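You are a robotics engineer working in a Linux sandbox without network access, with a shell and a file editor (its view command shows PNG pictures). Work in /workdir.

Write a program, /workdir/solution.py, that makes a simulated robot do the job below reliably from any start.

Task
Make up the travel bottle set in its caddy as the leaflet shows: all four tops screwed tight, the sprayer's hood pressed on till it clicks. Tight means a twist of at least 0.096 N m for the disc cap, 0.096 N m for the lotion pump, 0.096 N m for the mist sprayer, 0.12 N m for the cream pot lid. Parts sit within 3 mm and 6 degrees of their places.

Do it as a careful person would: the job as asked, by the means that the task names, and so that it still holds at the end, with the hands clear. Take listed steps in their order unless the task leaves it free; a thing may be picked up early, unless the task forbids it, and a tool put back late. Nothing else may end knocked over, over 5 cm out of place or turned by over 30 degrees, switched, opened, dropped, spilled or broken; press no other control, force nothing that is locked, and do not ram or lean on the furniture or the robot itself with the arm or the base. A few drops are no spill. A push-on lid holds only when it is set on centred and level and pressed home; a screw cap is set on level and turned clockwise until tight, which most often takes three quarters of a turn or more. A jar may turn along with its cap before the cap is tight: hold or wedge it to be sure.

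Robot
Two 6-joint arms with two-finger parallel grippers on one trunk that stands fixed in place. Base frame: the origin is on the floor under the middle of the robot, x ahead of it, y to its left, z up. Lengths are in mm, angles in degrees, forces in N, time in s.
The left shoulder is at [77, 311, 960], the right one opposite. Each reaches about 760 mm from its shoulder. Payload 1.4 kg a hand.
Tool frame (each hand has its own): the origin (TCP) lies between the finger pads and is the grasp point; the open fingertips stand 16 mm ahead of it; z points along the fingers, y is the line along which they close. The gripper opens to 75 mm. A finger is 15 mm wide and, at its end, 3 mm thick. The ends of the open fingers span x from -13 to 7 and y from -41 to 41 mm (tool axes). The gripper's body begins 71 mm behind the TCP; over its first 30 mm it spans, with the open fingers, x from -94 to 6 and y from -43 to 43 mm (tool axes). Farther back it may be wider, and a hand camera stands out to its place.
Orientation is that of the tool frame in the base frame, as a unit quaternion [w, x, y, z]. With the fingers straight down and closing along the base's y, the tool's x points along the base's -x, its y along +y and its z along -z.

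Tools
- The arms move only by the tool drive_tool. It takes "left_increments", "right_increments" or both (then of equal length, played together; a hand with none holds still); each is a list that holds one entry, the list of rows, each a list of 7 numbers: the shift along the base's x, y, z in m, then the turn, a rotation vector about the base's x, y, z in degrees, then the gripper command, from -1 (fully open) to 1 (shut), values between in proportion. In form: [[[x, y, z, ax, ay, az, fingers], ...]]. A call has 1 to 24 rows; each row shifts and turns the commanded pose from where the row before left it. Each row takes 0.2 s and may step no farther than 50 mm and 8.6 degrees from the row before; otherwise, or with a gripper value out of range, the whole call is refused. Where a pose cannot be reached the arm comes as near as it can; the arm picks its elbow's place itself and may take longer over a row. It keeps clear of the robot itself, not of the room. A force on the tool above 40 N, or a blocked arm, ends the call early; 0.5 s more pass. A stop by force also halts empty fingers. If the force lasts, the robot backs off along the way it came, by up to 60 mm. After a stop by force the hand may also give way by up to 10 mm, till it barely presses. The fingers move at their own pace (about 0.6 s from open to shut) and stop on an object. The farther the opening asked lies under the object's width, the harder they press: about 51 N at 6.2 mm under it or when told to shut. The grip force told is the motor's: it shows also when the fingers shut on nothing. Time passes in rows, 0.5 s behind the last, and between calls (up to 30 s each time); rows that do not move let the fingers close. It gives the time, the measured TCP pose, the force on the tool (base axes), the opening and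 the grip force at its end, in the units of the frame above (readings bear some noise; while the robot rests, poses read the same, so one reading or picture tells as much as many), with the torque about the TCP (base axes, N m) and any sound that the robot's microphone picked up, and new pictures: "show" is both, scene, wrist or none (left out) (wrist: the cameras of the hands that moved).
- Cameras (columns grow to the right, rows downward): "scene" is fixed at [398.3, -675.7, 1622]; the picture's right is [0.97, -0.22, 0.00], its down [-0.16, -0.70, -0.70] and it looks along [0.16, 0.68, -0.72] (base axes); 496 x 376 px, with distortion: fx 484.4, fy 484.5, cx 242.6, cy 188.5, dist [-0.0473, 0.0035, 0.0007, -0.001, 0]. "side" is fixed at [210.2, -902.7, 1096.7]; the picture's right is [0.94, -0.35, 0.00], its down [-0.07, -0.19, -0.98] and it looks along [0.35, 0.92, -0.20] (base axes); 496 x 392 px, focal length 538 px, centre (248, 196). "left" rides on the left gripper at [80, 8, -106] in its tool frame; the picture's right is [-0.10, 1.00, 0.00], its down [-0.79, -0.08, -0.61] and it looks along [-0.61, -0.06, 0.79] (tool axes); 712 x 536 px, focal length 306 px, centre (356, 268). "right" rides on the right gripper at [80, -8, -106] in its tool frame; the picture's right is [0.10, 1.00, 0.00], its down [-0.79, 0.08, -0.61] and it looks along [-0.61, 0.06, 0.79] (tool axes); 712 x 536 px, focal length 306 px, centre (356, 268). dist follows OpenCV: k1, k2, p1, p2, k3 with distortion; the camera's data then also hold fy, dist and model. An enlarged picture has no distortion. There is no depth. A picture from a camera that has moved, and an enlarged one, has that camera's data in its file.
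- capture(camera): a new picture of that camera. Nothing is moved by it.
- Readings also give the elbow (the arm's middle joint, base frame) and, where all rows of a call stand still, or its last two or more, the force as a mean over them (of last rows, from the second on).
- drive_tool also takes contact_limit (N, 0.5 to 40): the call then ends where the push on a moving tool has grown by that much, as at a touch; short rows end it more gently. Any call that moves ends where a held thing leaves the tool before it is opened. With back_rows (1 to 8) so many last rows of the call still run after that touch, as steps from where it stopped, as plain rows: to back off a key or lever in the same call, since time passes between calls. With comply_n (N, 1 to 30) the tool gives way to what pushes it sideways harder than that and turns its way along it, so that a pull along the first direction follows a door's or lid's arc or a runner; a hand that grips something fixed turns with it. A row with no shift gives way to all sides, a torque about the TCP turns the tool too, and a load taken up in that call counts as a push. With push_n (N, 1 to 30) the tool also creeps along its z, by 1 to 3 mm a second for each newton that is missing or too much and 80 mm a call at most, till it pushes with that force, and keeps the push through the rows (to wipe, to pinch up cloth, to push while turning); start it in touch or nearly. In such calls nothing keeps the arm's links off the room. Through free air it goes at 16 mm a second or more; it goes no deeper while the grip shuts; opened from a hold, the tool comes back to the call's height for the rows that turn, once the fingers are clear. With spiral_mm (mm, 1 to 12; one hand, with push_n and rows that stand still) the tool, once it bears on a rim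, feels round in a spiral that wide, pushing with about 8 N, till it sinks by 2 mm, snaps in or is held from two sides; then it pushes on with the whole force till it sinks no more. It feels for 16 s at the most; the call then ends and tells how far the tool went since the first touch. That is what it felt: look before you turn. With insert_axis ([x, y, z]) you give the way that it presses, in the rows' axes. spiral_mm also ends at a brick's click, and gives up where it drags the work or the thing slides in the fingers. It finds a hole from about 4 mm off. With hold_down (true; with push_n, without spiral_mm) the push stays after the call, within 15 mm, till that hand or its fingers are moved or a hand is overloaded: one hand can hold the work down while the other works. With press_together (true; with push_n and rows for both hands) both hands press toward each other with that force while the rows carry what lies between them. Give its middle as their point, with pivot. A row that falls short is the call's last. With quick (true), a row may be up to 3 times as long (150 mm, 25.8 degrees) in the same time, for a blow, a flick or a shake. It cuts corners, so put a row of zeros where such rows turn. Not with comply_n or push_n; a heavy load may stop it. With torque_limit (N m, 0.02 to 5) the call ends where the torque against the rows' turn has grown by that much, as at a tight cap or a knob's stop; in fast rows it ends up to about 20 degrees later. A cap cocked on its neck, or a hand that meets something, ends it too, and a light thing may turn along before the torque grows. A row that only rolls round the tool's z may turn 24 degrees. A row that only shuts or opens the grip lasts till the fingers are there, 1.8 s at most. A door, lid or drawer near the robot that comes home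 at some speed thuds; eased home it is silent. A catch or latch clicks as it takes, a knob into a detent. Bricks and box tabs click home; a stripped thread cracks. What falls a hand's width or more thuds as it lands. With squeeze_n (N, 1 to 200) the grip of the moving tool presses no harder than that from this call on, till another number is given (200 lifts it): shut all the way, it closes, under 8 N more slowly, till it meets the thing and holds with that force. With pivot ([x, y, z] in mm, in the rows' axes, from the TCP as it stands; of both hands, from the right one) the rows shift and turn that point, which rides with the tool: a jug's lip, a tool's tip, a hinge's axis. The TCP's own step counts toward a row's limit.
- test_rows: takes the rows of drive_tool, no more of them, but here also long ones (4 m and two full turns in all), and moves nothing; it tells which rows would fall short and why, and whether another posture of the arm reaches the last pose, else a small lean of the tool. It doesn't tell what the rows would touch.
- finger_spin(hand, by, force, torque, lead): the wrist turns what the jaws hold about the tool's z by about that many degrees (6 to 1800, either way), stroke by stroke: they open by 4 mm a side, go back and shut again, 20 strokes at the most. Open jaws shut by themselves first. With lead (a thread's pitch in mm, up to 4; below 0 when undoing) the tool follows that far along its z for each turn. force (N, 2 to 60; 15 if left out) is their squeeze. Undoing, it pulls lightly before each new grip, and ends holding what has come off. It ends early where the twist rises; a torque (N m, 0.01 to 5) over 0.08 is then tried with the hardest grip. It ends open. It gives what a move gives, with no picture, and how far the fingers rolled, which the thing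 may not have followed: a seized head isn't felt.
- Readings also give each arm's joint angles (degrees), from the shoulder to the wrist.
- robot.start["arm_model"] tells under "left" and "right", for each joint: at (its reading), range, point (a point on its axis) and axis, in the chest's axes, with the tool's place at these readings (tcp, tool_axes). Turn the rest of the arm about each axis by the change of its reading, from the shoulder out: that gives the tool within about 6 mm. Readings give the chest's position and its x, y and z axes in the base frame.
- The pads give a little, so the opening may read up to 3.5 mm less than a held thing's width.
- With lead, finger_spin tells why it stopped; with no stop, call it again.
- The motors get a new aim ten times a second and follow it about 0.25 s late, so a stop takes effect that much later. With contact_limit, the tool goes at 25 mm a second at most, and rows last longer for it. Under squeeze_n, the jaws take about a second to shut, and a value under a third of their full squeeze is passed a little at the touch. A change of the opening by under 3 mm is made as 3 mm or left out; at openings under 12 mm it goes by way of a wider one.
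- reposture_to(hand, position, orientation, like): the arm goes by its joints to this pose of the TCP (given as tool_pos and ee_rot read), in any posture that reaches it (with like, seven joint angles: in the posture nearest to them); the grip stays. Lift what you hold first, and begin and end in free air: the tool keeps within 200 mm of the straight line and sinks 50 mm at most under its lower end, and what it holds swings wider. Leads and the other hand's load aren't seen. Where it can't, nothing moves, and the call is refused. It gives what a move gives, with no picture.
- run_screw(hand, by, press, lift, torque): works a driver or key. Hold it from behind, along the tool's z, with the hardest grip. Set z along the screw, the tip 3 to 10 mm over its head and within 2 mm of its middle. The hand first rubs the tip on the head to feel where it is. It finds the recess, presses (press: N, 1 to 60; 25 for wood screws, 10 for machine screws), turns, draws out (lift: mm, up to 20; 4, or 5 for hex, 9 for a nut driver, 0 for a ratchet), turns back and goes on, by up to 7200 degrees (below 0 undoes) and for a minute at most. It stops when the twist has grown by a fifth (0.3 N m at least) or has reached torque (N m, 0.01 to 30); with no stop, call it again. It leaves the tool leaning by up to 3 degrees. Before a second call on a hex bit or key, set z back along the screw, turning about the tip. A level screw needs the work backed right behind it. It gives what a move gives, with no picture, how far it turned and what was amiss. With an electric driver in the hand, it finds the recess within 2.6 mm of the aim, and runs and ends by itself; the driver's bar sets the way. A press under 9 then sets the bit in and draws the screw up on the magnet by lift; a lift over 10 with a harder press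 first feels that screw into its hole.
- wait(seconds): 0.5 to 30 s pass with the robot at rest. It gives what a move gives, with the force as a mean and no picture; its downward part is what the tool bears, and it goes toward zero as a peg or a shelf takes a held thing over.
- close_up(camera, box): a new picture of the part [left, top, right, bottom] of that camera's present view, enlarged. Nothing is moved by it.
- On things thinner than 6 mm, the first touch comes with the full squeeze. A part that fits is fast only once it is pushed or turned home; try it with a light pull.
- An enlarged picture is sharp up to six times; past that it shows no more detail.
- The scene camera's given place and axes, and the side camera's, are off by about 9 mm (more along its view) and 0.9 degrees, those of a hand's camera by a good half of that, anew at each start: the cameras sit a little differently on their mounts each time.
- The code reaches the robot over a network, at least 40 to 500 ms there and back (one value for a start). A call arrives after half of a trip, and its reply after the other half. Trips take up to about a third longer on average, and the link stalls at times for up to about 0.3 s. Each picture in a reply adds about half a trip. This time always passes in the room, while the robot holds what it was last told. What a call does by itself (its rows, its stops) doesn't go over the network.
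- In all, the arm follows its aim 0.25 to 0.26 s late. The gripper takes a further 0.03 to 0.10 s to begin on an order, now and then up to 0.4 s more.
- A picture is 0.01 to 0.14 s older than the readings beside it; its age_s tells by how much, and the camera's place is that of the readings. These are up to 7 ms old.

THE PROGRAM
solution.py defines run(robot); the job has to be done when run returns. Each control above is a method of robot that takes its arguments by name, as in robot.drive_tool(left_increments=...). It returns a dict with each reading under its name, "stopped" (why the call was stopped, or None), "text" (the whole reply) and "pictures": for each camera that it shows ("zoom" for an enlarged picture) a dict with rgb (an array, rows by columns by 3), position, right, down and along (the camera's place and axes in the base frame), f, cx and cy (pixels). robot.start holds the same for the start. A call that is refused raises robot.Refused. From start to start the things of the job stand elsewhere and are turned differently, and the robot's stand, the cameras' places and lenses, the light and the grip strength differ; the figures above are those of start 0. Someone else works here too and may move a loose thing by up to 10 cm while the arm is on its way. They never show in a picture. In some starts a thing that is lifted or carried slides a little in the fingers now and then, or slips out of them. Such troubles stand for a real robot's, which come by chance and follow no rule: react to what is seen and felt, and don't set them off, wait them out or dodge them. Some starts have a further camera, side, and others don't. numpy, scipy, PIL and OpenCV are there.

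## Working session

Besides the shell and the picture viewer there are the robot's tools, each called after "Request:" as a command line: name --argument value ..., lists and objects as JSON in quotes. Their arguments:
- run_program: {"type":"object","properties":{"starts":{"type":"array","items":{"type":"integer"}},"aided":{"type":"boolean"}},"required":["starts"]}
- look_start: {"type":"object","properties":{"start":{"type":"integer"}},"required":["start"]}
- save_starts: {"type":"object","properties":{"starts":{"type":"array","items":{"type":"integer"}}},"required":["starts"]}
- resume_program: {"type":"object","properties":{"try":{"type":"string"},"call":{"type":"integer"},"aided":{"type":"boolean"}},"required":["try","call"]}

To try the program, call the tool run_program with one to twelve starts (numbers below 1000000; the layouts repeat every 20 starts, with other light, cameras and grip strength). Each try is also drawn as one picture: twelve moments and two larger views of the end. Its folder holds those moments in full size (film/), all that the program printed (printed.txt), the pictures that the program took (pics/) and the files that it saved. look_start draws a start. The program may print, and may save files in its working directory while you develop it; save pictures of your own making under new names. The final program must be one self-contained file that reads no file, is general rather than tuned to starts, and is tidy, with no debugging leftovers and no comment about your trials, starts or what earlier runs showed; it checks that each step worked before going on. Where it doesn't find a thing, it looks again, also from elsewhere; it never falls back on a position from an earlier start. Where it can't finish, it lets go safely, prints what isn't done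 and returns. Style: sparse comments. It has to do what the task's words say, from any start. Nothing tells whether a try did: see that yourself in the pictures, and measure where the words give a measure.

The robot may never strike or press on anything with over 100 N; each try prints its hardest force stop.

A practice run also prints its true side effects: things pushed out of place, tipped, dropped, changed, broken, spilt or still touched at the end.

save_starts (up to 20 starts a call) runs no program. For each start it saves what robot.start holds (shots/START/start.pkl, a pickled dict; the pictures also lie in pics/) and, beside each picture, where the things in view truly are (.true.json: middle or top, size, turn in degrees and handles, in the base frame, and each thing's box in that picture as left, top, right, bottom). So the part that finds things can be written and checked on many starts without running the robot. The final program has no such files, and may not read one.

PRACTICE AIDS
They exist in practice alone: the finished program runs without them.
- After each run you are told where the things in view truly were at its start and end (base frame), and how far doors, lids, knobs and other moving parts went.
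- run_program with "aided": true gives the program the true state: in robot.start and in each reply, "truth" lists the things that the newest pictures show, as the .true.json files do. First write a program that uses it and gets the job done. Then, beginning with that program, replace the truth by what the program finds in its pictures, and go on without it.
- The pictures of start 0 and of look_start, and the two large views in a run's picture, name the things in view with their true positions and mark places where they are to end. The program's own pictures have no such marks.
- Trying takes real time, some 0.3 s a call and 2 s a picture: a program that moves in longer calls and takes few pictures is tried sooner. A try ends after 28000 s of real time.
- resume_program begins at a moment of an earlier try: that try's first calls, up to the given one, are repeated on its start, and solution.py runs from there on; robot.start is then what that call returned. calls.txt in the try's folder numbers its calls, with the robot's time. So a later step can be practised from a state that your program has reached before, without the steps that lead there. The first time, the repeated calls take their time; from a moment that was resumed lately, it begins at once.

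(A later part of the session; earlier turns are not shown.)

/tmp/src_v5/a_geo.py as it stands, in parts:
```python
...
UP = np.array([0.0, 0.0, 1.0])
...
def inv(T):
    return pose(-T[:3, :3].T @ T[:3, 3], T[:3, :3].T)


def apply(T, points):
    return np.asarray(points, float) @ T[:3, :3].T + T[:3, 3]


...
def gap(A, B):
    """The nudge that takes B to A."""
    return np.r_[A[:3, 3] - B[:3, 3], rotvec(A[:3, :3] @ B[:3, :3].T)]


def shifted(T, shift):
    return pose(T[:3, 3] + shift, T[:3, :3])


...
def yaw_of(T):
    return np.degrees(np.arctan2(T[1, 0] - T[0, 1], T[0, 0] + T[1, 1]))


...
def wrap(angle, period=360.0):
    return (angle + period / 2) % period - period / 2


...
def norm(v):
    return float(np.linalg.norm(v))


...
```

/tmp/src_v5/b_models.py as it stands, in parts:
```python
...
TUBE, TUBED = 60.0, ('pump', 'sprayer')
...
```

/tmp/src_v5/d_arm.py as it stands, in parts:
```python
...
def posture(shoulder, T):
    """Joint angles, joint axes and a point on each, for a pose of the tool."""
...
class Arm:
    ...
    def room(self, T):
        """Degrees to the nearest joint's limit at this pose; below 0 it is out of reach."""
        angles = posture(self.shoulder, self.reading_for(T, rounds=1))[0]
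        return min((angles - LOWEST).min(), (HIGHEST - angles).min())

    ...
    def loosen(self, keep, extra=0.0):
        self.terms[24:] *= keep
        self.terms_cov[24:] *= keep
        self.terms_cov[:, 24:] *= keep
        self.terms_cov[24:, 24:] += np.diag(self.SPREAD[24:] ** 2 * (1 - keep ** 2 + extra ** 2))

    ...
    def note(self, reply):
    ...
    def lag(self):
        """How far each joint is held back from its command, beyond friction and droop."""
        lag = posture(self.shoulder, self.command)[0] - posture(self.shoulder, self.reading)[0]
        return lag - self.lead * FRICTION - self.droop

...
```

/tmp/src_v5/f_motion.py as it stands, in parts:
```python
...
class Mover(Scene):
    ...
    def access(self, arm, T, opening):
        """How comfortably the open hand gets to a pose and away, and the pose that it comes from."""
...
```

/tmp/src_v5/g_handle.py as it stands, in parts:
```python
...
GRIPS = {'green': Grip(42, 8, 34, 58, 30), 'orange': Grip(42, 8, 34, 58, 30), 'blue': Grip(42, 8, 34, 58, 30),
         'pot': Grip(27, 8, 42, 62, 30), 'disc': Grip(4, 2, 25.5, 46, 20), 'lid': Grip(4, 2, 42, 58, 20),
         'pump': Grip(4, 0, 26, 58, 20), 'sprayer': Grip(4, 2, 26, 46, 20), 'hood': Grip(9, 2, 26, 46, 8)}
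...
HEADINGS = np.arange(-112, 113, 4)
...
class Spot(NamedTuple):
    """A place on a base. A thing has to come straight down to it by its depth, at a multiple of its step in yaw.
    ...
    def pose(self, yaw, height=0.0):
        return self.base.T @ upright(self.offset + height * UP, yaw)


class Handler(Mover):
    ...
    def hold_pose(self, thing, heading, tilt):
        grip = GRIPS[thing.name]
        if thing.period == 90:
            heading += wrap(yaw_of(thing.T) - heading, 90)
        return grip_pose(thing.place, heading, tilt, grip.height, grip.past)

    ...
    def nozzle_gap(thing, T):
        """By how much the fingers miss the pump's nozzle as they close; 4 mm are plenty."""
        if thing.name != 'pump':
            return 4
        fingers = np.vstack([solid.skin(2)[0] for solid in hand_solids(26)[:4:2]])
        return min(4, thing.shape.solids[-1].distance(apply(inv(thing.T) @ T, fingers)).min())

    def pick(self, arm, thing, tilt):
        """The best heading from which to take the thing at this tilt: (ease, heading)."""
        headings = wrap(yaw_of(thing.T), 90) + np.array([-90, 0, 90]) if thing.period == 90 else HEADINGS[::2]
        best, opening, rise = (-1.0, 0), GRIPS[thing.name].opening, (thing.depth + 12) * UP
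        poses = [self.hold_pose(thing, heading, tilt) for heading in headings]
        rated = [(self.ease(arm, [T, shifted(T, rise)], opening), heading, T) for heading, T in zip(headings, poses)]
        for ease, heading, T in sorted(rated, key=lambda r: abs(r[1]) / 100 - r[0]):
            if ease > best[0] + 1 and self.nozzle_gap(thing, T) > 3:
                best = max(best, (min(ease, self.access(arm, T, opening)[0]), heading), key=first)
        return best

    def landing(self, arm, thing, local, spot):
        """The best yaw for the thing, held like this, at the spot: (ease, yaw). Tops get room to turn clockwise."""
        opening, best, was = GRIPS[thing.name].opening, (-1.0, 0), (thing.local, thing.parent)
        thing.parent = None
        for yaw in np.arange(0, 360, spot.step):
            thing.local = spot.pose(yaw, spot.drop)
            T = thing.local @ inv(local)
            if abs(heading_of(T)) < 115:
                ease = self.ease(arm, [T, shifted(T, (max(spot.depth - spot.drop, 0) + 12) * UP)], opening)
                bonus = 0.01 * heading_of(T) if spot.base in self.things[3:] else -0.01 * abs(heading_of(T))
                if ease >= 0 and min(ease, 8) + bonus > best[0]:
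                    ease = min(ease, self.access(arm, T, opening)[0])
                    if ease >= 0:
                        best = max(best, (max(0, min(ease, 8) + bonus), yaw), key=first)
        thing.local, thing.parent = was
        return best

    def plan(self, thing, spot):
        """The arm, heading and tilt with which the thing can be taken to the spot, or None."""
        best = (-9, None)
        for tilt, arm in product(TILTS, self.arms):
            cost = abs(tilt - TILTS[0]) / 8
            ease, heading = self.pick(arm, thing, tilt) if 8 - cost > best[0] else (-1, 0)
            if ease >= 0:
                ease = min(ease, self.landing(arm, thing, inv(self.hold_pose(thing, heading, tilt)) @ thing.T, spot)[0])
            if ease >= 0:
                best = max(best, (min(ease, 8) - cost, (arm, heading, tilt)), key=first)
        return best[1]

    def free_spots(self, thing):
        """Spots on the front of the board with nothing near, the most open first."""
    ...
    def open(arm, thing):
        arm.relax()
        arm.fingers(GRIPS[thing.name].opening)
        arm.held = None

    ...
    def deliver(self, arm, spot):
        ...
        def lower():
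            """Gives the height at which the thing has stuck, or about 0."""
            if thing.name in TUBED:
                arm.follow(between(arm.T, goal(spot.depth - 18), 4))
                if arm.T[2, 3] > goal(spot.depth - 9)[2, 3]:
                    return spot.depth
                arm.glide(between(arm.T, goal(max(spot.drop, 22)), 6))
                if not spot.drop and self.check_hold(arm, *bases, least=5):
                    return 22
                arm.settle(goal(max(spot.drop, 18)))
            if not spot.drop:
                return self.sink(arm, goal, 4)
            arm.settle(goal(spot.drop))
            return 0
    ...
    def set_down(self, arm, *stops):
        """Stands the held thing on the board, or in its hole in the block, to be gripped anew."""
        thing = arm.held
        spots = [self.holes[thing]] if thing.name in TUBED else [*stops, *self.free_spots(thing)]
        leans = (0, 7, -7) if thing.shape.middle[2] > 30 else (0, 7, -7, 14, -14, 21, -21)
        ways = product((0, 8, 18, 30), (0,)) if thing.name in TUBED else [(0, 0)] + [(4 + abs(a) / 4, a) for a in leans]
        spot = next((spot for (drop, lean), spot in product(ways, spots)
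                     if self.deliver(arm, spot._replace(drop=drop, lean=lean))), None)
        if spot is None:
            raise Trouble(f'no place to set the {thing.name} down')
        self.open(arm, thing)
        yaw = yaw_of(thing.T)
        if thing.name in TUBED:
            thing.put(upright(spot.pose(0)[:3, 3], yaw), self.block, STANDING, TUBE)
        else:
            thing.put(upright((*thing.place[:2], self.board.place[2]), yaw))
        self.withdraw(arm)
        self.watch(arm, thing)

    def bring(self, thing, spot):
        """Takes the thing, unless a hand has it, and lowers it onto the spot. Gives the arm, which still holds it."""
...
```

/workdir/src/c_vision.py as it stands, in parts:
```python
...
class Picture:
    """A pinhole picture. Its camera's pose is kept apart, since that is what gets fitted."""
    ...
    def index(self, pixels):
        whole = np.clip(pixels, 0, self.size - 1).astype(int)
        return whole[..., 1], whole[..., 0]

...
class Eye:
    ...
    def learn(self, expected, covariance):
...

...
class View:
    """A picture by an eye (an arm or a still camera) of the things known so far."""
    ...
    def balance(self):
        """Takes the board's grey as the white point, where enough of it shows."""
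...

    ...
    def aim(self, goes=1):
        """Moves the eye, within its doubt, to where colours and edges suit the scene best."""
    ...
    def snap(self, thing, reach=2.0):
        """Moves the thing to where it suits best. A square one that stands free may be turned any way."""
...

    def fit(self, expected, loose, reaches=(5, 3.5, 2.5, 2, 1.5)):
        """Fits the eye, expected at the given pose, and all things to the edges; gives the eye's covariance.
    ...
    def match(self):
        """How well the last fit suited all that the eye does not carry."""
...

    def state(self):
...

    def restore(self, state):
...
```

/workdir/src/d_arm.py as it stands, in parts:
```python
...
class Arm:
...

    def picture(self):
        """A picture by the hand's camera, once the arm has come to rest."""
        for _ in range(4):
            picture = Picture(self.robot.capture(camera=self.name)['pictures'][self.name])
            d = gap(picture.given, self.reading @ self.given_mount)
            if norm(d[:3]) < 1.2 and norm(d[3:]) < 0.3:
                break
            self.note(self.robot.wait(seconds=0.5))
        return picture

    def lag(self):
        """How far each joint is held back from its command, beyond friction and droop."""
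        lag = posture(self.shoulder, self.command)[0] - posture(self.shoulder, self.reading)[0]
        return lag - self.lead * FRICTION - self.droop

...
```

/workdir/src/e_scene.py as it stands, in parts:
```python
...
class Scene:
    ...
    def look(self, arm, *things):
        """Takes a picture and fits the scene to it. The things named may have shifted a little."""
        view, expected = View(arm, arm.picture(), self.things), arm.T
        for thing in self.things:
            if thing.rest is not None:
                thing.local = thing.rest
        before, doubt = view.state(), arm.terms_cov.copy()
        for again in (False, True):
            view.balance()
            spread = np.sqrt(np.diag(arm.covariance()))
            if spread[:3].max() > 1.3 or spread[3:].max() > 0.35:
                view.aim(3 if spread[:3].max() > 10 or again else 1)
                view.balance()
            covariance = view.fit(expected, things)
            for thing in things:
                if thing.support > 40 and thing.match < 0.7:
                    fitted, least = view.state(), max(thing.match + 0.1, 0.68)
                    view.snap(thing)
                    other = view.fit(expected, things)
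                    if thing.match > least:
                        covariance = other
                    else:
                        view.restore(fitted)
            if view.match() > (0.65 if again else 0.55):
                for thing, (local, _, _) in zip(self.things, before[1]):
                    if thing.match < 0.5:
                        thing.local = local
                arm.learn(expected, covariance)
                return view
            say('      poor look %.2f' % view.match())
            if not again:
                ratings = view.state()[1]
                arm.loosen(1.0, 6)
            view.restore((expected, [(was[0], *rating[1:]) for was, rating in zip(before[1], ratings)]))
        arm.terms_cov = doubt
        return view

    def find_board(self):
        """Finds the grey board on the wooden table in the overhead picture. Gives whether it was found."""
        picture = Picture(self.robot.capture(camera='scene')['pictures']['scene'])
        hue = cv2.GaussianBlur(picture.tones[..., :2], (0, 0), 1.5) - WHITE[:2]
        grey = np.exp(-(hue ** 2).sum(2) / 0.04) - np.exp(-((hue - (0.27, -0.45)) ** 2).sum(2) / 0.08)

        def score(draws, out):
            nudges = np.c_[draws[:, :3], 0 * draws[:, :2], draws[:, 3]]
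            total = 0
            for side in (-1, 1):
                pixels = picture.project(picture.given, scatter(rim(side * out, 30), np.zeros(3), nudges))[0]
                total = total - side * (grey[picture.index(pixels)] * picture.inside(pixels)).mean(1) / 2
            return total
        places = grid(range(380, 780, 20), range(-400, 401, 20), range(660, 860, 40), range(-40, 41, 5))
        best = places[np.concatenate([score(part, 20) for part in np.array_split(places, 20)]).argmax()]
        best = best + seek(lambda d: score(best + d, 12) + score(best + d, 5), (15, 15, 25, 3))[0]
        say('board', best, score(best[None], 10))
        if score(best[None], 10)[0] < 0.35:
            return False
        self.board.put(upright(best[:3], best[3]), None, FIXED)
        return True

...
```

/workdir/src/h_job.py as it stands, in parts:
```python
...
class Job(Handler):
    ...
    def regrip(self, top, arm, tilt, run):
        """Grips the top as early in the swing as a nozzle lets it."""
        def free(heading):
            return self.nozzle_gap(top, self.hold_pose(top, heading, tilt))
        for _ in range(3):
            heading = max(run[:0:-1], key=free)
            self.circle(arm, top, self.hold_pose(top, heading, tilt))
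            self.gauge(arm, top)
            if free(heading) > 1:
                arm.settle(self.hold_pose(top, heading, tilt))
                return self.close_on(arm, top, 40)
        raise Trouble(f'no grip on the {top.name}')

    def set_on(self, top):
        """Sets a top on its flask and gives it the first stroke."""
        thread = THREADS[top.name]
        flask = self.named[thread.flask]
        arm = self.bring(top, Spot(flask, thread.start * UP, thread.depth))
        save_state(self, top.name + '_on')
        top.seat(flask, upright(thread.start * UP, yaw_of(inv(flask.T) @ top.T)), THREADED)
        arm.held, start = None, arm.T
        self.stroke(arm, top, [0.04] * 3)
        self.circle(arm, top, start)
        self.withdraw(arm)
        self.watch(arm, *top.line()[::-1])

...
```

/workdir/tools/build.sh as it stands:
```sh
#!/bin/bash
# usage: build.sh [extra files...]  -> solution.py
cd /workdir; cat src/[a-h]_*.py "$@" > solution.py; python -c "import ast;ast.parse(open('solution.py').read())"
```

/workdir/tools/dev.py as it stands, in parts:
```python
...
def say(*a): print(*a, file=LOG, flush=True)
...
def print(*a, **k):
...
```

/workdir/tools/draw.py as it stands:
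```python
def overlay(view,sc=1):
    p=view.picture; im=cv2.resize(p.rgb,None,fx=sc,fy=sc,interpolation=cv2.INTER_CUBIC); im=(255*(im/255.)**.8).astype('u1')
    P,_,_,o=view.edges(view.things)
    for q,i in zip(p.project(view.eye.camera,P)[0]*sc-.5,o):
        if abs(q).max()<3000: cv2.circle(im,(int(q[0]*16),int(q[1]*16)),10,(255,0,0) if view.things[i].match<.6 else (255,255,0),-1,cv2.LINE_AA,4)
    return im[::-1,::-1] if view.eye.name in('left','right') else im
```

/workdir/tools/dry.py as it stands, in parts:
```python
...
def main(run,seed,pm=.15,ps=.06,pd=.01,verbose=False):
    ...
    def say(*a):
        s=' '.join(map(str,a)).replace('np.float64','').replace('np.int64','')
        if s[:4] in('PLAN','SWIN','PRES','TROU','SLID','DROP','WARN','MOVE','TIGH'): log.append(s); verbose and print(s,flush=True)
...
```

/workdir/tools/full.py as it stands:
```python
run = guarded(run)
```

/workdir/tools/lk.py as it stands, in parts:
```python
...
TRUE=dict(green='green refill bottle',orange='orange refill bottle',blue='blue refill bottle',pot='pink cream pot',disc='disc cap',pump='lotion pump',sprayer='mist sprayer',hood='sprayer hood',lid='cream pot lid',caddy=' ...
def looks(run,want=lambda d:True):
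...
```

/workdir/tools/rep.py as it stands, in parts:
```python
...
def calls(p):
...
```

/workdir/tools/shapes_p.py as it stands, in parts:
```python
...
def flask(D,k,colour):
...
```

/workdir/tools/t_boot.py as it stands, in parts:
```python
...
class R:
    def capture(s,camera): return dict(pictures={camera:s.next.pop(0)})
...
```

View /tmp/m.png

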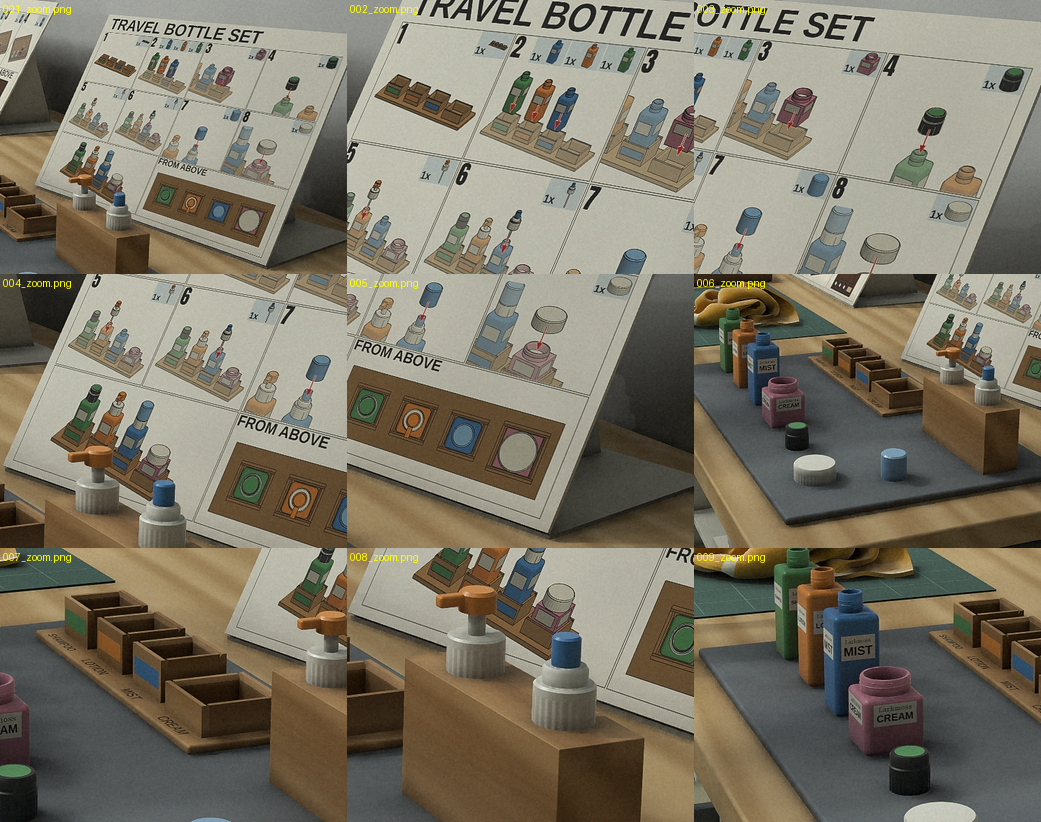

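View /workdir/start0/pics/000_scene.png

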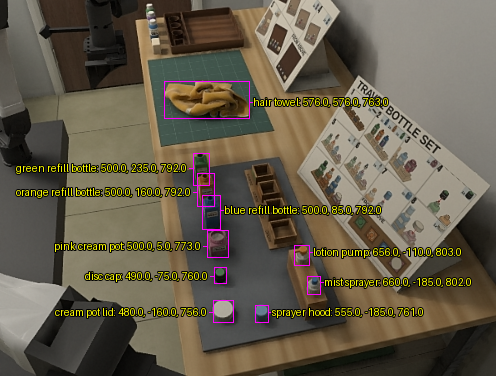

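```bash
cd /workdir && cat > tools/yaws.py <<'E'
import sys; sys.path.insert(0,'/workdir/tools')
from lk import *
import re
for run in sorted(sum([glob.glob('/workdir/runs/%s_start*'%k) for k in sys.argv[1:]],[])):
    log=open(run+'/log.txt').read(); st={m[1]:int(m[2]) for m in re.finditer(r'STATE (\w+) call (\d+)',log)}
    if 'disc' not in st: continue
    C=list(calls(run+'/calls.pkl')); out=run[-11:]
    def get(i,name):
        tr=C[i][2].get('truth') or []; tr=tr['things'] if isinstance(tr,dict) else tr
        return next((t for t in tr if t['name']==TRUE[name]),None)
    for top,fl in (('disc','green'),('pump','orange'),('sprayer','blue'),('lid','pot')):
        if top not in st: continue
        seq=[(i,get(i,top),get(i,fl)) for i in range(st[top+'_on']-12,st[top]+1) if C[i][0]=='capture' and get(i,top) and get(i,fl)]
        pre=[s for s in seq if s[0]<=st[top+'_on']]
        if not pre: continue
        seq=[pre[-1]]+[s for s in seq if s[0]>st[top+'_on']]
        rel=np.array([s[1]['yaw']-s[2]['yaw'] for s in seq]); d=(np.diff(rel)-20)%-360+20
        out+=' | %s on %.0f end %.0f total %.0f'%(top,wrap(rel[0]),wrap(rel[-1]),d.sum())
    print(out)
E
python tools/yaws.py 021 022
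```

```text
/021_start0 | disc on 55 end 55 total -720 | pump on 66 end 66 total -720 | sprayer on 40 end 41 total -719
/021_start2 | disc on 48 end 49 total -719
/021_start5 | disc on 44 end 44 total -720 | pump on 70 end 69 total -721 | sprayer on 51 end 52 total -719 | lid on 29 end 29 total -720
/021_start6 | disc on 45 end 46 total -719 | pump on 57 end 57 total -720
/021_start8 | disc on 47 end 54 total -713 | pump on 65 end 65 total -720 | sprayer on 45 end 45 total -720
/022_start1 | pump on 61 end 61 total -720 | lid on 33 end 33 total -720
022_start10 | disc on 34 end 37 total -717 | sprayer on 56 end 56 total -720 | lid on 0 end 0 total -720
022_start11 | disc on 36 end 36 total -720 | pump on 57 end 58 total -719 | lid on 28 end 33 total -715
022_start12 | disc on 38 end 42 total -716 | sprayer on 36 end 37 total -719 | lid on -8 end -8 total -720
022_start13 | disc on 45 end 46 total -719 | sprayer on 46 end 45 total -721 | lid on 21 end 21 total -720
/022_start4 | disc on 37 end 42 total -715 | sprayer on 40 end 41 total -719 | lid on 50 end 56 total -714
/022_start7 | disc on 35 end 35 total -720 | lid on 34 end 33 total -721
/022_start8 | sprayer on 52 end 55 total -717 | lid on 11 end 11 total -720
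/022_start9 | disc on 32 end 37 total -715
```

```bash
cd /workdir && for d in runs/022_start{1,4,7,8,9,10,11,12,13} runs/021_start{0,5,6,8}; do echo -n "$d: "; awk '/PLAN pump/{p=1} /STATE pump_on/{p=0} p' $d/log.txt | grep "pump est-true" | sed 's/.*yaw //; s/ \[.*//' | awk -F/ '{d=$1-$2-90; while(d>180)d-=360; while(d<-180)d+=360; printf "%d(%d) ", d, $2+90}'; echo; done
```

```text
runs/022_start1: -1(0) -1(0) -1(0) -1(61) -1(61) -1(61) 
runs/022_start4: 1(0) 1(0) 1(0) 1(0) 1(50) 1(50) 1(50) 
runs/022_start7: -1(0) -1(0) -1(0) 2(61) 3(61) 3(61) 
runs/022_start8: 1(0) 1(0) 1(0) 0(0) 1(40) 0(41) 0(41) 
runs/022_start9: 1(0) 1(0) 1(0) 1(0) 1(35) 0(36) 1(35) 
runs/022_start10: 1(0) 0(0) 1(0) 0(0) 0(35) 0(36) 1(35) 
runs/022_start11: 0(0) -1(0) -1(0) -1(0) -1(57) -1(57) -1(57) 
runs/022_start12: 0(0) 0(0) 0(0) 0(0) 0(51) 0(52) 0(52) 
runs/022_start13: 0(0) -1(0) -1(0) -2(53) -1(53) -1(54) 
runs/021_start0: -2(0) -2(0) -2(0) -2(59) -2(59) -1(59) 
runs/021_start5: -1(0) -1(0) -1(0) 0(63) -1(64) -1(64) 
runs/021_start6: 0(0) -1(0) -1(0) -1(53) -1(53) -1(50) -1(50) -1(50) 
runs/021_start8: -1(0) -1(0) -1(0) -1(61) -1(62) 0(61) 
```

```bash
cd /workdir && python - <<'E'
def sub(p,a,b,n=1):
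    s=open(p).read(); assert s.count(a)>=1,(p,a); open(p,'w').write(s.replace(a,b))
g='src/g_handle.py'
s=open(g).read()
old=s[s.index("    def pick(self"):s.index("    def landing(self")]
new='''    def pick(self, arm, thing, tilt, spot):
        """The best heading from which to take the thing to the spot at this tilt: (ease, heading)."""
        headings = wrap(yaw_of(thing.T), 90) + np.array([-90, 0, 90]) if thing.period == 90 else HEADINGS[::2]
        best, opening = (-1.0, 0), GRIPS[thing.name].opening
        stops = [thing.T, shifted(thing.T, (thing.depth + 12) * UP)]
        if spot.step == 360:
            headings, stops = HEADINGS, stops + [spot.pose(0), spot.pose(0, spot.depth + 12)]
        poses = [self.hold_pose(thing, heading, tilt) for heading in headings]
        eases = [self.ease(arm, [stop @ inv(thing.T) @ T for stop in stops], opening) for T in poses]
        for ease, heading, T in sorted(zip(eases, headings, poses), key=lambda r: abs(r[1]) / 100 - r[0]):
            if ease > best[0] + 1 and self.nozzle_gap(thing, T) > 3:
                best = max(best, (min(ease, self.access(arm, T, opening)[0]), heading), key=first)
        return best

'''
sub(g,old,new)
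sub(g,"self.pick(arm, thing, tilt) if","self.pick(arm, thing, tilt, spot) if")
sub(g,'''        spots = [self.holes[thing]] if thing.name in TUBED else [*stops, *self.free_spots(thing)]
        leans = (0, 7, -7) if thing.shape.middle[2] > 30 else (0, 7, -7, 14, -14, 21, -21)
        ways = product((0, 8, 18, 30), (0,)) if thing.name in TUBED else [(0, 0)] + [(4 + abs(a) / 4, a) for a in leans]
''','''        if thing.name in TUBED:
            spots = [self.holes[thing]._replace(step=step) for step in (thing.period, 4) if step]
            ways = [(drop, 0) for drop in (0, 8, 18, 30)]
        else:
            spots = [*stops, *self.free_spots(thing)]
            leans = (0, 7, -7) if thing.shape.middle[2] > 30 else (0, 7, -7, 14, -14, 21, -21)
            ways = [(0, 0)] + [(4 + abs(lean) / 4, lean) for lean in leans]
''')
h='src/h_job.py'
sub(h,'''        arm = self.bring(top, Spot(flask, thread.start * UP, thread.depth))
''','''        spot = Spot(flask, thread.start * UP, thread.depth)
        if top.name == 'pump':  # the thread has whole turns, so the nozzle ends as it is set on
            facing = spot._replace(base=self.caddy, offset=apply(flask.local, spot.offset), step=360)
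            if top.parent in self.arms or self.plan(top, facing):
                spot = facing
        arm = self.bring(top, spot)
''')
E
grep -n "rest" src/g_handle.py src/h_job.py | head -20; grep -h "orange est-true" runs/022_start4/log.txt | tail -8
```

```text
src/g_handle.py:196:        if thing.match > 0.8 and norm(gap(thing.local @ middle, thing.rest @ middle)) < 2:
src/g_handle.py:204:                    thing.local = turn_about(np.zeros(3), (0, turn, 0)) @ thing.rest
src/g_handle.py:207:                say('      hold', thing.name, turn, 'match %.2f -> %.2f' % (held[1][self.things.index(thing)][1], thing.match), gap(thing.local @ middle, thing.rest @ middle))
src/g_handle.py:210:                view.restore(held)
src/g_handle.py:212:        if best[1] is None or norm(gap(best[1] @ middle, thing.rest @ middle)) < least:
src/g_handle.py:214:        say('SLID', thing.name, gap(best[1] @ middle, thing.rest @ middle))
src/h_job.py:91:        top.rest = upright(top.local[2, 3] * UP, yaw_of(top.local))
      orange est-true [ 0.5 -0.2 -0.4] lean 0.3/0 yaw 0/-90.0 [785.0, 874.0]
      orange est-true [-0.5  0.   0.4] lean 0.0/0 yaw 0/-90.0 [754.0, 843.0]
      orange est-true [-0.6  0.8  0.4] lean 0.0/0 yaw -1/-90.0 [754.0, 843.0]
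      orange est-true [-0.9  1.1  0.4] lean 0.0/0 yaw -1/-90.0 [754.0, 843.0]
      orange est-true [-1.6  1.6  0.4] lean 0.0/0 yaw 1/-90.0 [754.0, 843.0]
      orange est-true [-1.3  1.2  0.4] lean 0.1/0 yaw -2/-93.0 [754.0, 843.0]
      orange est-true [-0.2 -0.4  0.4] lean 0.0/0 yaw -3/-93.0 [754.0, 843.0]
      orange est-true [0.2 0.2 0.4] lean 0.1/0 yaw -4/-94.0 [754.0, 843.0]
```

```bash
cd /workdir && cat > tools/sub.py <<'E'
def sub(p,a,b):
    import glob
    p=glob.glob('/workdir/src/%s_*.py'%p)[0]
    s=open(p).read(); assert s.count(a)==1,(p,s.count(a),a); open(p,'w').write(s.replace(a,b))
def span(p,a,b,new):
    import glob
    p=glob.glob('/workdir/src/%s_*.py'%p)[0]
    s=open(p).read(); i=s.index(a); j=s.index(b,i); open(p,'w').write(s[:i]+new+s[j:])
E
python - <<'E'
import sys; sys.path.insert(0,'tools')
from sub import *
span('h',"        if top.name == 'pump':  # the thread","        arm = self.bring(top, spot)",'''        facing = spot._replace(step=360)  # the thread has whole turns, so a nozzle ends up as it is set on
        if top.name == 'pump' and (top.parent in self.arms or self.plan(top, facing)):
            spot = facing
''')
sub('h',"            heading = max(run[:0:-1], key=free)\n",
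"            roomy = [heading for heading in run[:0:-1] if arm.room(self.hold_pose(top, heading, tilt)) > 7]\n            heading = max(roomy or run[:0:-1], key=free)\n")
span('e',"        view, expected = View(arm, arm.picture()","    def find_board",'''        for thing in self.things:
            if thing.rest is not None:
                thing.local = thing.rest
        before, doubt = [thing.local for thing in self.things], arm.terms_cov.copy()
        for attempt in range(3):
            view = View(arm, arm.picture(pause=attempt > 0), self.things)
            expected, astray = arm.T, attempt == 2
            if astray:
                arm.loosen(1.0, 6)
            view.balance()
            spread = np.sqrt(np.diag(arm.covariance()))
            if spread[:3].max() > 1.3 or spread[3:].max() > 0.35:
                view.aim(3 if spread[:3].max() > 10 or astray else 1)
                view.balance()
            covariance = view.fit(expected, things)
            for thing in things:
                if thing.support > 40 and thing.match < 0.7:
                    fitted, least = view.state(), max(thing.match + 0.1, 0.68)
                    view.snap(thing)
                    other = view.fit(expected, things)
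                    if thing.match > least:
                        covariance = other
                    else:
                        view.restore(fitted)
            if view.match() > (0.65 if astray else 0.55):
                for thing, local in zip(self.things, before):
                    if thing.match < 0.5:
                        thing.local = local
                arm.learn(expected, covariance)
                return view
            say('      poor look %.2f' % view.match())
            if not astray:
                ratings = view.state()[1]
            view.restore((expected, [(local, *rating[1:]) for local, rating in zip(before, ratings)]))
        arm.terms_cov = doubt
        return view

''')
span('d',"    def picture(self):","    def lag(self)",'''    def picture(self, pause):
        """A picture by the hand's camera, once the arm has come to rest."""
        for _ in range(4):
            if pause:
                self.note(self.robot.wait(seconds=0.7))
            picture = Picture(self.robot.capture(camera=self.name)['pictures'][self.name])
            d = gap(picture.given, self.reading @ self.given_mount)
            pause = norm(d[:3]) > 1.2 or norm(d[3:]) > 0.3
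            if not pause:
                break
        return picture

''')
E
cat > tools/lagd.py <<'E'
import sys; sys.path.insert(0,'/workdir/tools')
from lk import *
import re
L=[]
for run in sys.argv[1:]:
    inn={int(m[1]):np.array(m[3].split(),float) for m in re.finditer(r'#(\d+) t=\d+ look (\w+) innov \[([^\]]*)\]',open('/workdir/runs/'+run+'/log.txt').read())}
    for S,arm,named,truth,d,reset in looks(run):
        k=next(i for i in range(d['n']+1,d['n']+12) if i in inn)
        L.append((np.abs(arm.lag()).max(),norm(inn[k][:3]),k-d['n'],posture(arm.shoulder,arm.reading)[0][2],d['n']))
L=np.array(L); print(np.percentile(L[:,0],[50,90,95,99]))
print(L[(L[:,0]>.9)&(L[:,4]>30)])
E
python tools/lagd.py 022_start8 022_start1 022_start4 022_start9 022_start10 022_start7
```

```text
[0.24 0.6  0.76 2.22]
[[   1.81    0.3     1.     48.99  326.  ]
 [   2.21    0.18    1.     49.64  355.  ]
 [   1.62    0.43    1.     49.02  492.  ]
 [   1.7     0.48    1.     48.49  526.  ]
 [   1.99    0.26    1.     44.04  669.  ]
 [   1.86    0.37    1.     44.29  684.  ]
 [   2.22    0.39    1.     44.99  731.  ]
 [   2.6     0.11    1.     45.62  744.  ]
 [   2.36    0.42    1.     45.78  758.  ]
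 [   1.42    0.15    1.     57.96  800.  ]
 [   1.54    0.14    1.     82.21  803.  ]
 [   1.79    1.14    1.    113.44  838.  ]
 [   2.94    1.97    1.     40.39  981.  ]
 [   1.81   14.45    1.     37.58 1027.  ]
 [   2.24    2.52    3.     37.48 1042.  ]
 [   2.25   18.58    1.     37.33 1060.  ]
 [   1.76    0.44    1.     48.66 1144.  ]
 [   2.13    0.51    1.     46.42  241.  ]
 [   1.53    0.45    1.     42.16  264.  ]
 [   2.23    0.23    1.     44.56  282.  ]
 [   1.7     0.3     1.     45.21  328.  ]
 [   1.75    0.11    1.     47.63  787.  ]
 [   1.78    1.22    1.     44.18  824.  ]
 [   2.08    0.43    1.     46.   1018.  ]
 [   1.86    0.17    1.     45.87 1084.  ]
 [   1.66    0.67    1.     51.82 1123.  ]
 [   2.      0.33    1.     50.81  260.  ]
 [   1.62    0.25    1.     46.33  598.  ]
 [   1.59    0.59    1.     43.77  754.  ]
 [   2.24    0.18    1.     40.39  807.  ]
 [   1.78    0.15    1.     44.62  903.  ]
 [   1.65    0.41    1.     45.33 1050.  ]
 [   1.52    0.14    1.     46.23  601.  ]
 [   1.1     0.44    1.     53.65  743.  ]
 [   2.08    0.35    1.     50.35  875.  ]
 [   2.19    0.14    1.     46.3   774.  ]
 [   1.29    0.16    1.     57.65  801.  ]
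 [   2.64    0.45    1.     52.04  877.  ]]
```

```bash
cd /workdir && awk '/PLAN hood/{p=1} /STATE hood_on/{p=0} p' runs/022_start4/log.txt | grep -v "caddy est\|blue est\|sprayer est" | sed 's/np.float64//g; s/np.int64//g' | cut -c1-200
```

```text
PLAN hood right ((0), 50) board [-60.  25.   0.]
#748 t=1283 look right innov [ 0.68  0.39  0.08 -0.06 -0.14  0.15] all 0.89 board:0.96/56 green:0.00/1 hood:0.99/103[ 0.6  0.   0.   0.  -0.   0. ] 0.7s
      hood est-true [ 0.3  0.4 -0.3] lean 0.0/0 yaw -4/180.0 [748.0, 773.0]
#750 t=1286 look right innov [ 0.1  -0.32 -0.    0.01  0.01  0.06] all 0.85 board:0.93/43 hood:0.73/102[-0.1  0.  -0.   0.  -0.   0. ] 0.9s
      hood est-true [ 0.1  0.5 -0.3] lean 0.0/0 yaw -4/180.0 [748.0, 773.0]
      closed hood 25.7 [ 2.01  0.63  1.75  0.24 -0.59  0.34]
#754 t=1293 look right innov [ 0.   -0.45 -0.44 -0.06 -0.04 -0.07] all 0.88 board:0.96/49 hood:0.44/84[ 0.  -0.5 -0.4 -0.1 -0.  -0.1] 0.8s
      hood est-true [-1.3  0.4 -2.6] lean 0.4/1 yaw -4/-180.0 [761.0, 787.0]
      hold hood None match 0.44 -> 0.44 [-0.22 -0.15 -0.7  -0.1  -3.65  0.12]
      hold hood 0 match 0.44 -> 0.95 [-3.89  0.57  2.71  0.1   1.55 -0.06]
SLID hood [-3.89  0.57  2.71  0.1   1.55 -0.06]
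#756 t=1298 look right innov [ 0.52 -0.22 -0.4  -0.08  0.12  0.03] all 0.87 board:0.77/47 hood:0.93/76[ 0.5 -0.3 -0.5 -0.1  0.2  0. ] 0.8s
      hood est-true [ 2.1  1.3 -1.1] lean 0.3/2 yaw 0/-176.0 [761.0, 787.0]
#758 t=1300 look right innov [ 0.36 -0.18  0.05 -0.03  0.01  0.03] all 0.89 board:0.91/46 hood:0.83/76[ 0.3 -0.2 -0.  -0.  -0.1  0. ] 0.8s
      hood est-true [ 2.4  1.1 -0.7] lean 0.3/3 yaw -0/-176.0 [754.0, 781.0]
      sink 2.4 aim -0.9 [ 2.02  1.92  0.    0.44 -0.6   0.14] 0
      sink -1.0 aim -4.9 [ 1.88  1.94 -0.    0.48 -0.46  0.04] 0
      sink -1.8 aim -8.9 [ 2.3   2.16 -0.    0.56 -0.59 -0.04] 0
      sink -1.2 aim -1.8 [ 1.33  1.44 -0.    0.33 -0.37  0.07] 2
      sink -1.7 aim -1.2 [ 0.69  1.35 -0.    0.25 -0.13  0.15] 3.5
      sink -2.6 aim -1.7 [ 0.49  1.14 -0.    0.25 -0.13  0.14] 5.0
   landed hood 0.1 0
#772 t=1319 look right innov [ 0.54 -0.24 -0.44 -0.01  0.19 -0.03] all 0.87 board:0.88/78 hood:0.77/103[-1.7  0.2  0.   0.  -0.   0. ] 0.8s
      hood est-true [ 1.9  0.6 -0.2] lean 0.0/0 yaw -0/-175.0 [748.0, 773.0]
PLAN hood left ((0), 50) sprayer [ 0.   0.  18.4]
#778 t=1337 look left innov [-0.01  0.31  0.13  0.09  0.07 -0.  ] all 0.91 board:0.74/76 hood:0.99/102[-1.1 -0.9 -0.   0.  -0.  -0. ] 0.8s
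      hood est-true [ 0.8 -0.2 -0.3] lean 0.0/0 yaw -0/-175.0 [748.0, 773.0]
#780 t=1340 look left innov [-0.09 -0.23 -0.23 -0.15  0.03 -0.08] all 0.90 board:0.94/35 hood:0.77/102[ 0.2  0.2  0.  -0.  -0.  -0. ] 0.7s
      hood est-true [ 1.  -0.1 -0.2] lean 0.0/0 yaw -0/-175.0 [748.0, 773.0]
      closed hood 25.4 [ 0.74 -0.5   0.57 -0.2  -0.24 -0.16]
#785 t=1348 look left innov [-0.06  0.21  0.04  0.08  0.01  0.03] all 0.91 board:0.83/35 hood:0.84/79[-0.2  0.3  0.   0.1 -0.3  0. ] 0.9s
      hood est-true [1.  0.3 0.4] lean 0.5/0 yaw -0/-175.0 [761.0, 786.0]
#787 t=1354 look left innov [ 0.07 -0.08  0.   -0.04  0.01 -0.05] all 0.89 board:0.91/32 caddy:0.91/34[-0.8 -0.1  0.   0.  -0.   0.1] blue:0.91/44[-1.  -0.3 -0.   0.  -0.   0. ] hood:0.92/79[ 0.2 -0.1
      hood est-true [ 1.2  0.6 -0.9] lean 0.0/0 yaw 5/-170.0 [879.0, 905.0]
#790 t=1357 look left innov [ 0.06  0.19  0.13  0.01 -0.02 -0.01] all 0.89 board:0.93/30 caddy:0.93/80[-0.2 -0.1 -0.   0.   0.   0. ] blue:0.92/59[-0.1 -0.1 -0.  -0.   0.  -0. ] hood:0.92/79[ 0.1  0.2
      hood est-true [-0.   0.2 -0.5] lean 0.1/0 yaw 5/-170.0 [871.0, 897.0]
      sink 15.3 aim 16.5 [-0.04 -0.18  0.    0.18  0.16  0.07] 0
      sink 17.0 aim 12.5 [ 1.47 -0.76  0.   -0.07 -0.35  0.05] 0
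      sink 9.4 aim 17.0 [-5.79  1.96  0.    0.79  1.89 -0.24] 2
      sink 5.4 aim 5.4 [ 0.48 -0.15  0.    0.03  0.01  0.03] 0
      sink 4.8 aim 1.4 [ 0.92 -0.49  0.   -0.06 -0.1  -0.02] 0
      sink -0.7 aim -2.6 [ 2.18 -0.77 -0.   -0.11 -0.35  0.08] 0
      sink -0.3 aim -6.6 [ 2.85 -0.9  -0.   -0.17 -0.85 -0.05] 0
      sink -0.8 aim -0.3 [ 0.32  0.16 -0.   -0.06 -0.11  0.23] 2
      sink -1.5 aim -0.8 [-1.64  0.66 -0.    0.3   0.76  0.01] 3.5
      sink -2.0 aim -1.5 [-1.35  0.5  -0.    0.2   0.51 -0.03] 5.0
   landed hood 0.7 0
#806 t=1379 look left innov [ 0.04  0.25 -0.23  0.02 -0.02  0.04] all 0.88 board:0.97/29 caddy:0.88/148[ 0.2  0.3 -0.   0.   0.  -0.1] hood:0.94/101[ 0.1  0.1 -0.5  0.1  0.2  1.8] 1.1s
      hood est-true [ 0.9  0.2 -0.6] lean 0.3/0 yaw 27/-174.0 [849.0, 875.0]
```

```bash
cd /workdir && (python tools/dry.py many 0 6 0 0 0 > /tmp/d1.txt 2>&1 &  python tools/dry.py 021_start2 0 0 0 0 > /tmp/d2.txt 2>&1; python tools/dry.py 021_start8 1 0 0 0 >> /tmp/d2.txt 2>&1;  python tools/dry.py 021_start5 2 0 0 0 >> /tmp/d2.txt 2>&1; wait); cat /tmp/d1.txt; grep -v TIGHT /tmp/d2.txt | cut -c1-100
```

```text
021_start0 0 ok {'calls': 770, 'rows': 3970, 'looks': 124, 'minclear': np.float64(2.5), 'minroom': np.float64(0.6)} plans 9 caddy -2 25s
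021_start1 1 ok {'calls': 815, 'rows': 4159, 'looks': 129, 'minclear': np.float64(3.2), 'minroom': np.float64(2.5)} plans 10 caddy -1 25s
021_start2 2 ok {'calls': 772, 'rows': 4024, 'looks': 120, 'minclear': np.float64(1.8), 'minroom': np.float64(2.7)} plans 9 caddy -3 23s
021_start5 3 ok {'calls': 722, 'rows': 3826, 'looks': 117, 'minclear': np.float64(3.2), 'minroom': np.float64(3.7)} plans 9 caddy -1 20s
021_start6 4 ok {'calls': 784, 'rows': 4011, 'looks': 123, 'minclear': np.float64(2.1), 'minroom': np.float64(3.2)} plans 9 caddy -3 24s
021_start8 5 ok {'calls': 749, 'rows': 3863, 'looks': 122, 'minclear': np.float64(2.8), 'minroom': np.float64(3.3)} plans 9 caddy -2 26s
PLAN green left ((1.2442430981457662), 50) caddy [ 0. 96.  6.]
PLAN orange left ((0.9747642361982543), 50) caddy [ 0. 32.  6.]
PLAN blue left ((1.1046645766933096), 50) caddy [  0. -32.   6.]
PLAN pot left ((0.35214511395180637), 50) caddy [  0. -98.   6.]
PLAN disc left ((0), 50) green [ 0.   0.  82.8]
SWING left 50 -64 48
PLAN pump left ((-12), 70) orange [ 0.   0.  82.8]
SWING left 62 -72 44
PLAN sprayer right ((0), 70) blue [ 0.   0.  82.8]
SWING left 56 -72 32
PLAN hood left ((-48), 50) sprayer [ 0.   0.  18.4]
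PRESS left [(-20), 42]
PLAN lid left ((0), 50) pot [ 0.   0.  46.8]
SWING right 62 -12 72
021_start2 0 ok {'calls': 771, 'rows': 3950, 'looks': 121, 'minclear': np.float64(2.3), 'minroom': n
PLAN green left ((2.6893889908140522), 50) caddy [ 0. 96.  6.]
PLAN orange left ((2.6973039625252966), 50) caddy [ 0. 32.  6.]
PLAN blue left ((2.8087830961848113), 50) caddy [  0. -32.   6.]
PLAN pot left ((1.818744404198), 56) caddy [  0. -98.   6.]
PLAN disc left ((0), 50) green [ 0.   0.  82.8]
SWING left 50 -60 44
PLAN pump left ((-12), 76) orange [ 0.   0.  82.8]
SWING left 62 -68 44
PLAN sprayer right ((0), 62) blue [ 0.   0.  82.8]
SWING left 56 -68 28
PLAN hood right ((0), 50) board [-60.  25.   0.]
PLAN hood left ((0), 50) sprayer [ 0.   0.  18.4]
PRESS left [(-20), 46]
PLAN lid left ((-8), 50) pot [ 0.   0.  46.8]
SWING right 62 -12 76
021_start8 1 ok {'calls': 786, 'rows': 4074, 'looks': 128, 'minclear': np.float64(1.2), 'minroom': n
PLAN green left ((1.5202521213578635), 50) caddy [ 0. 96.  6.]
PLAN orange left ((0.9878049908090105), 50) caddy [ 0. 32.  6.]
PLAN blue left ((1.1486902118462794), 50) caddy [  0. -32.   6.]
PLAN pot left ((0.9111310472647176), 56) caddy [  0. -98.   6.]
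PLAN disc left ((0), 50) green [ 0.   0.  82.8]
SWING left 50 -68 48
PLAN pump left ((-16), 70) orange [ 0.   0.  82.8]
SWING left 62 -76 44
PLAN sprayer right ((0), 62) blue [ 0.   0.  82.8]
SWING left 50 -68 24
PLAN hood right ((0), 56) sprayer [ 0.   0.  18.4]
PRESS left [(-20), 42]
PLAN lid left ((-8), 50) pot [ 0.   0.  46.8]
SWING right 56 -8 68
021_start5 2 ok {'calls': 779, 'rows': 4004, 'looks': 121, 'minclear': np.float64(1.8), 'minroom': n
```

```bash
cd /workdir && tools/build.sh tools/dev.py tools/full.py && rm -rf runs/015_* runs/016_* runs/01[0-4]_*
```

```text
(no output)
```

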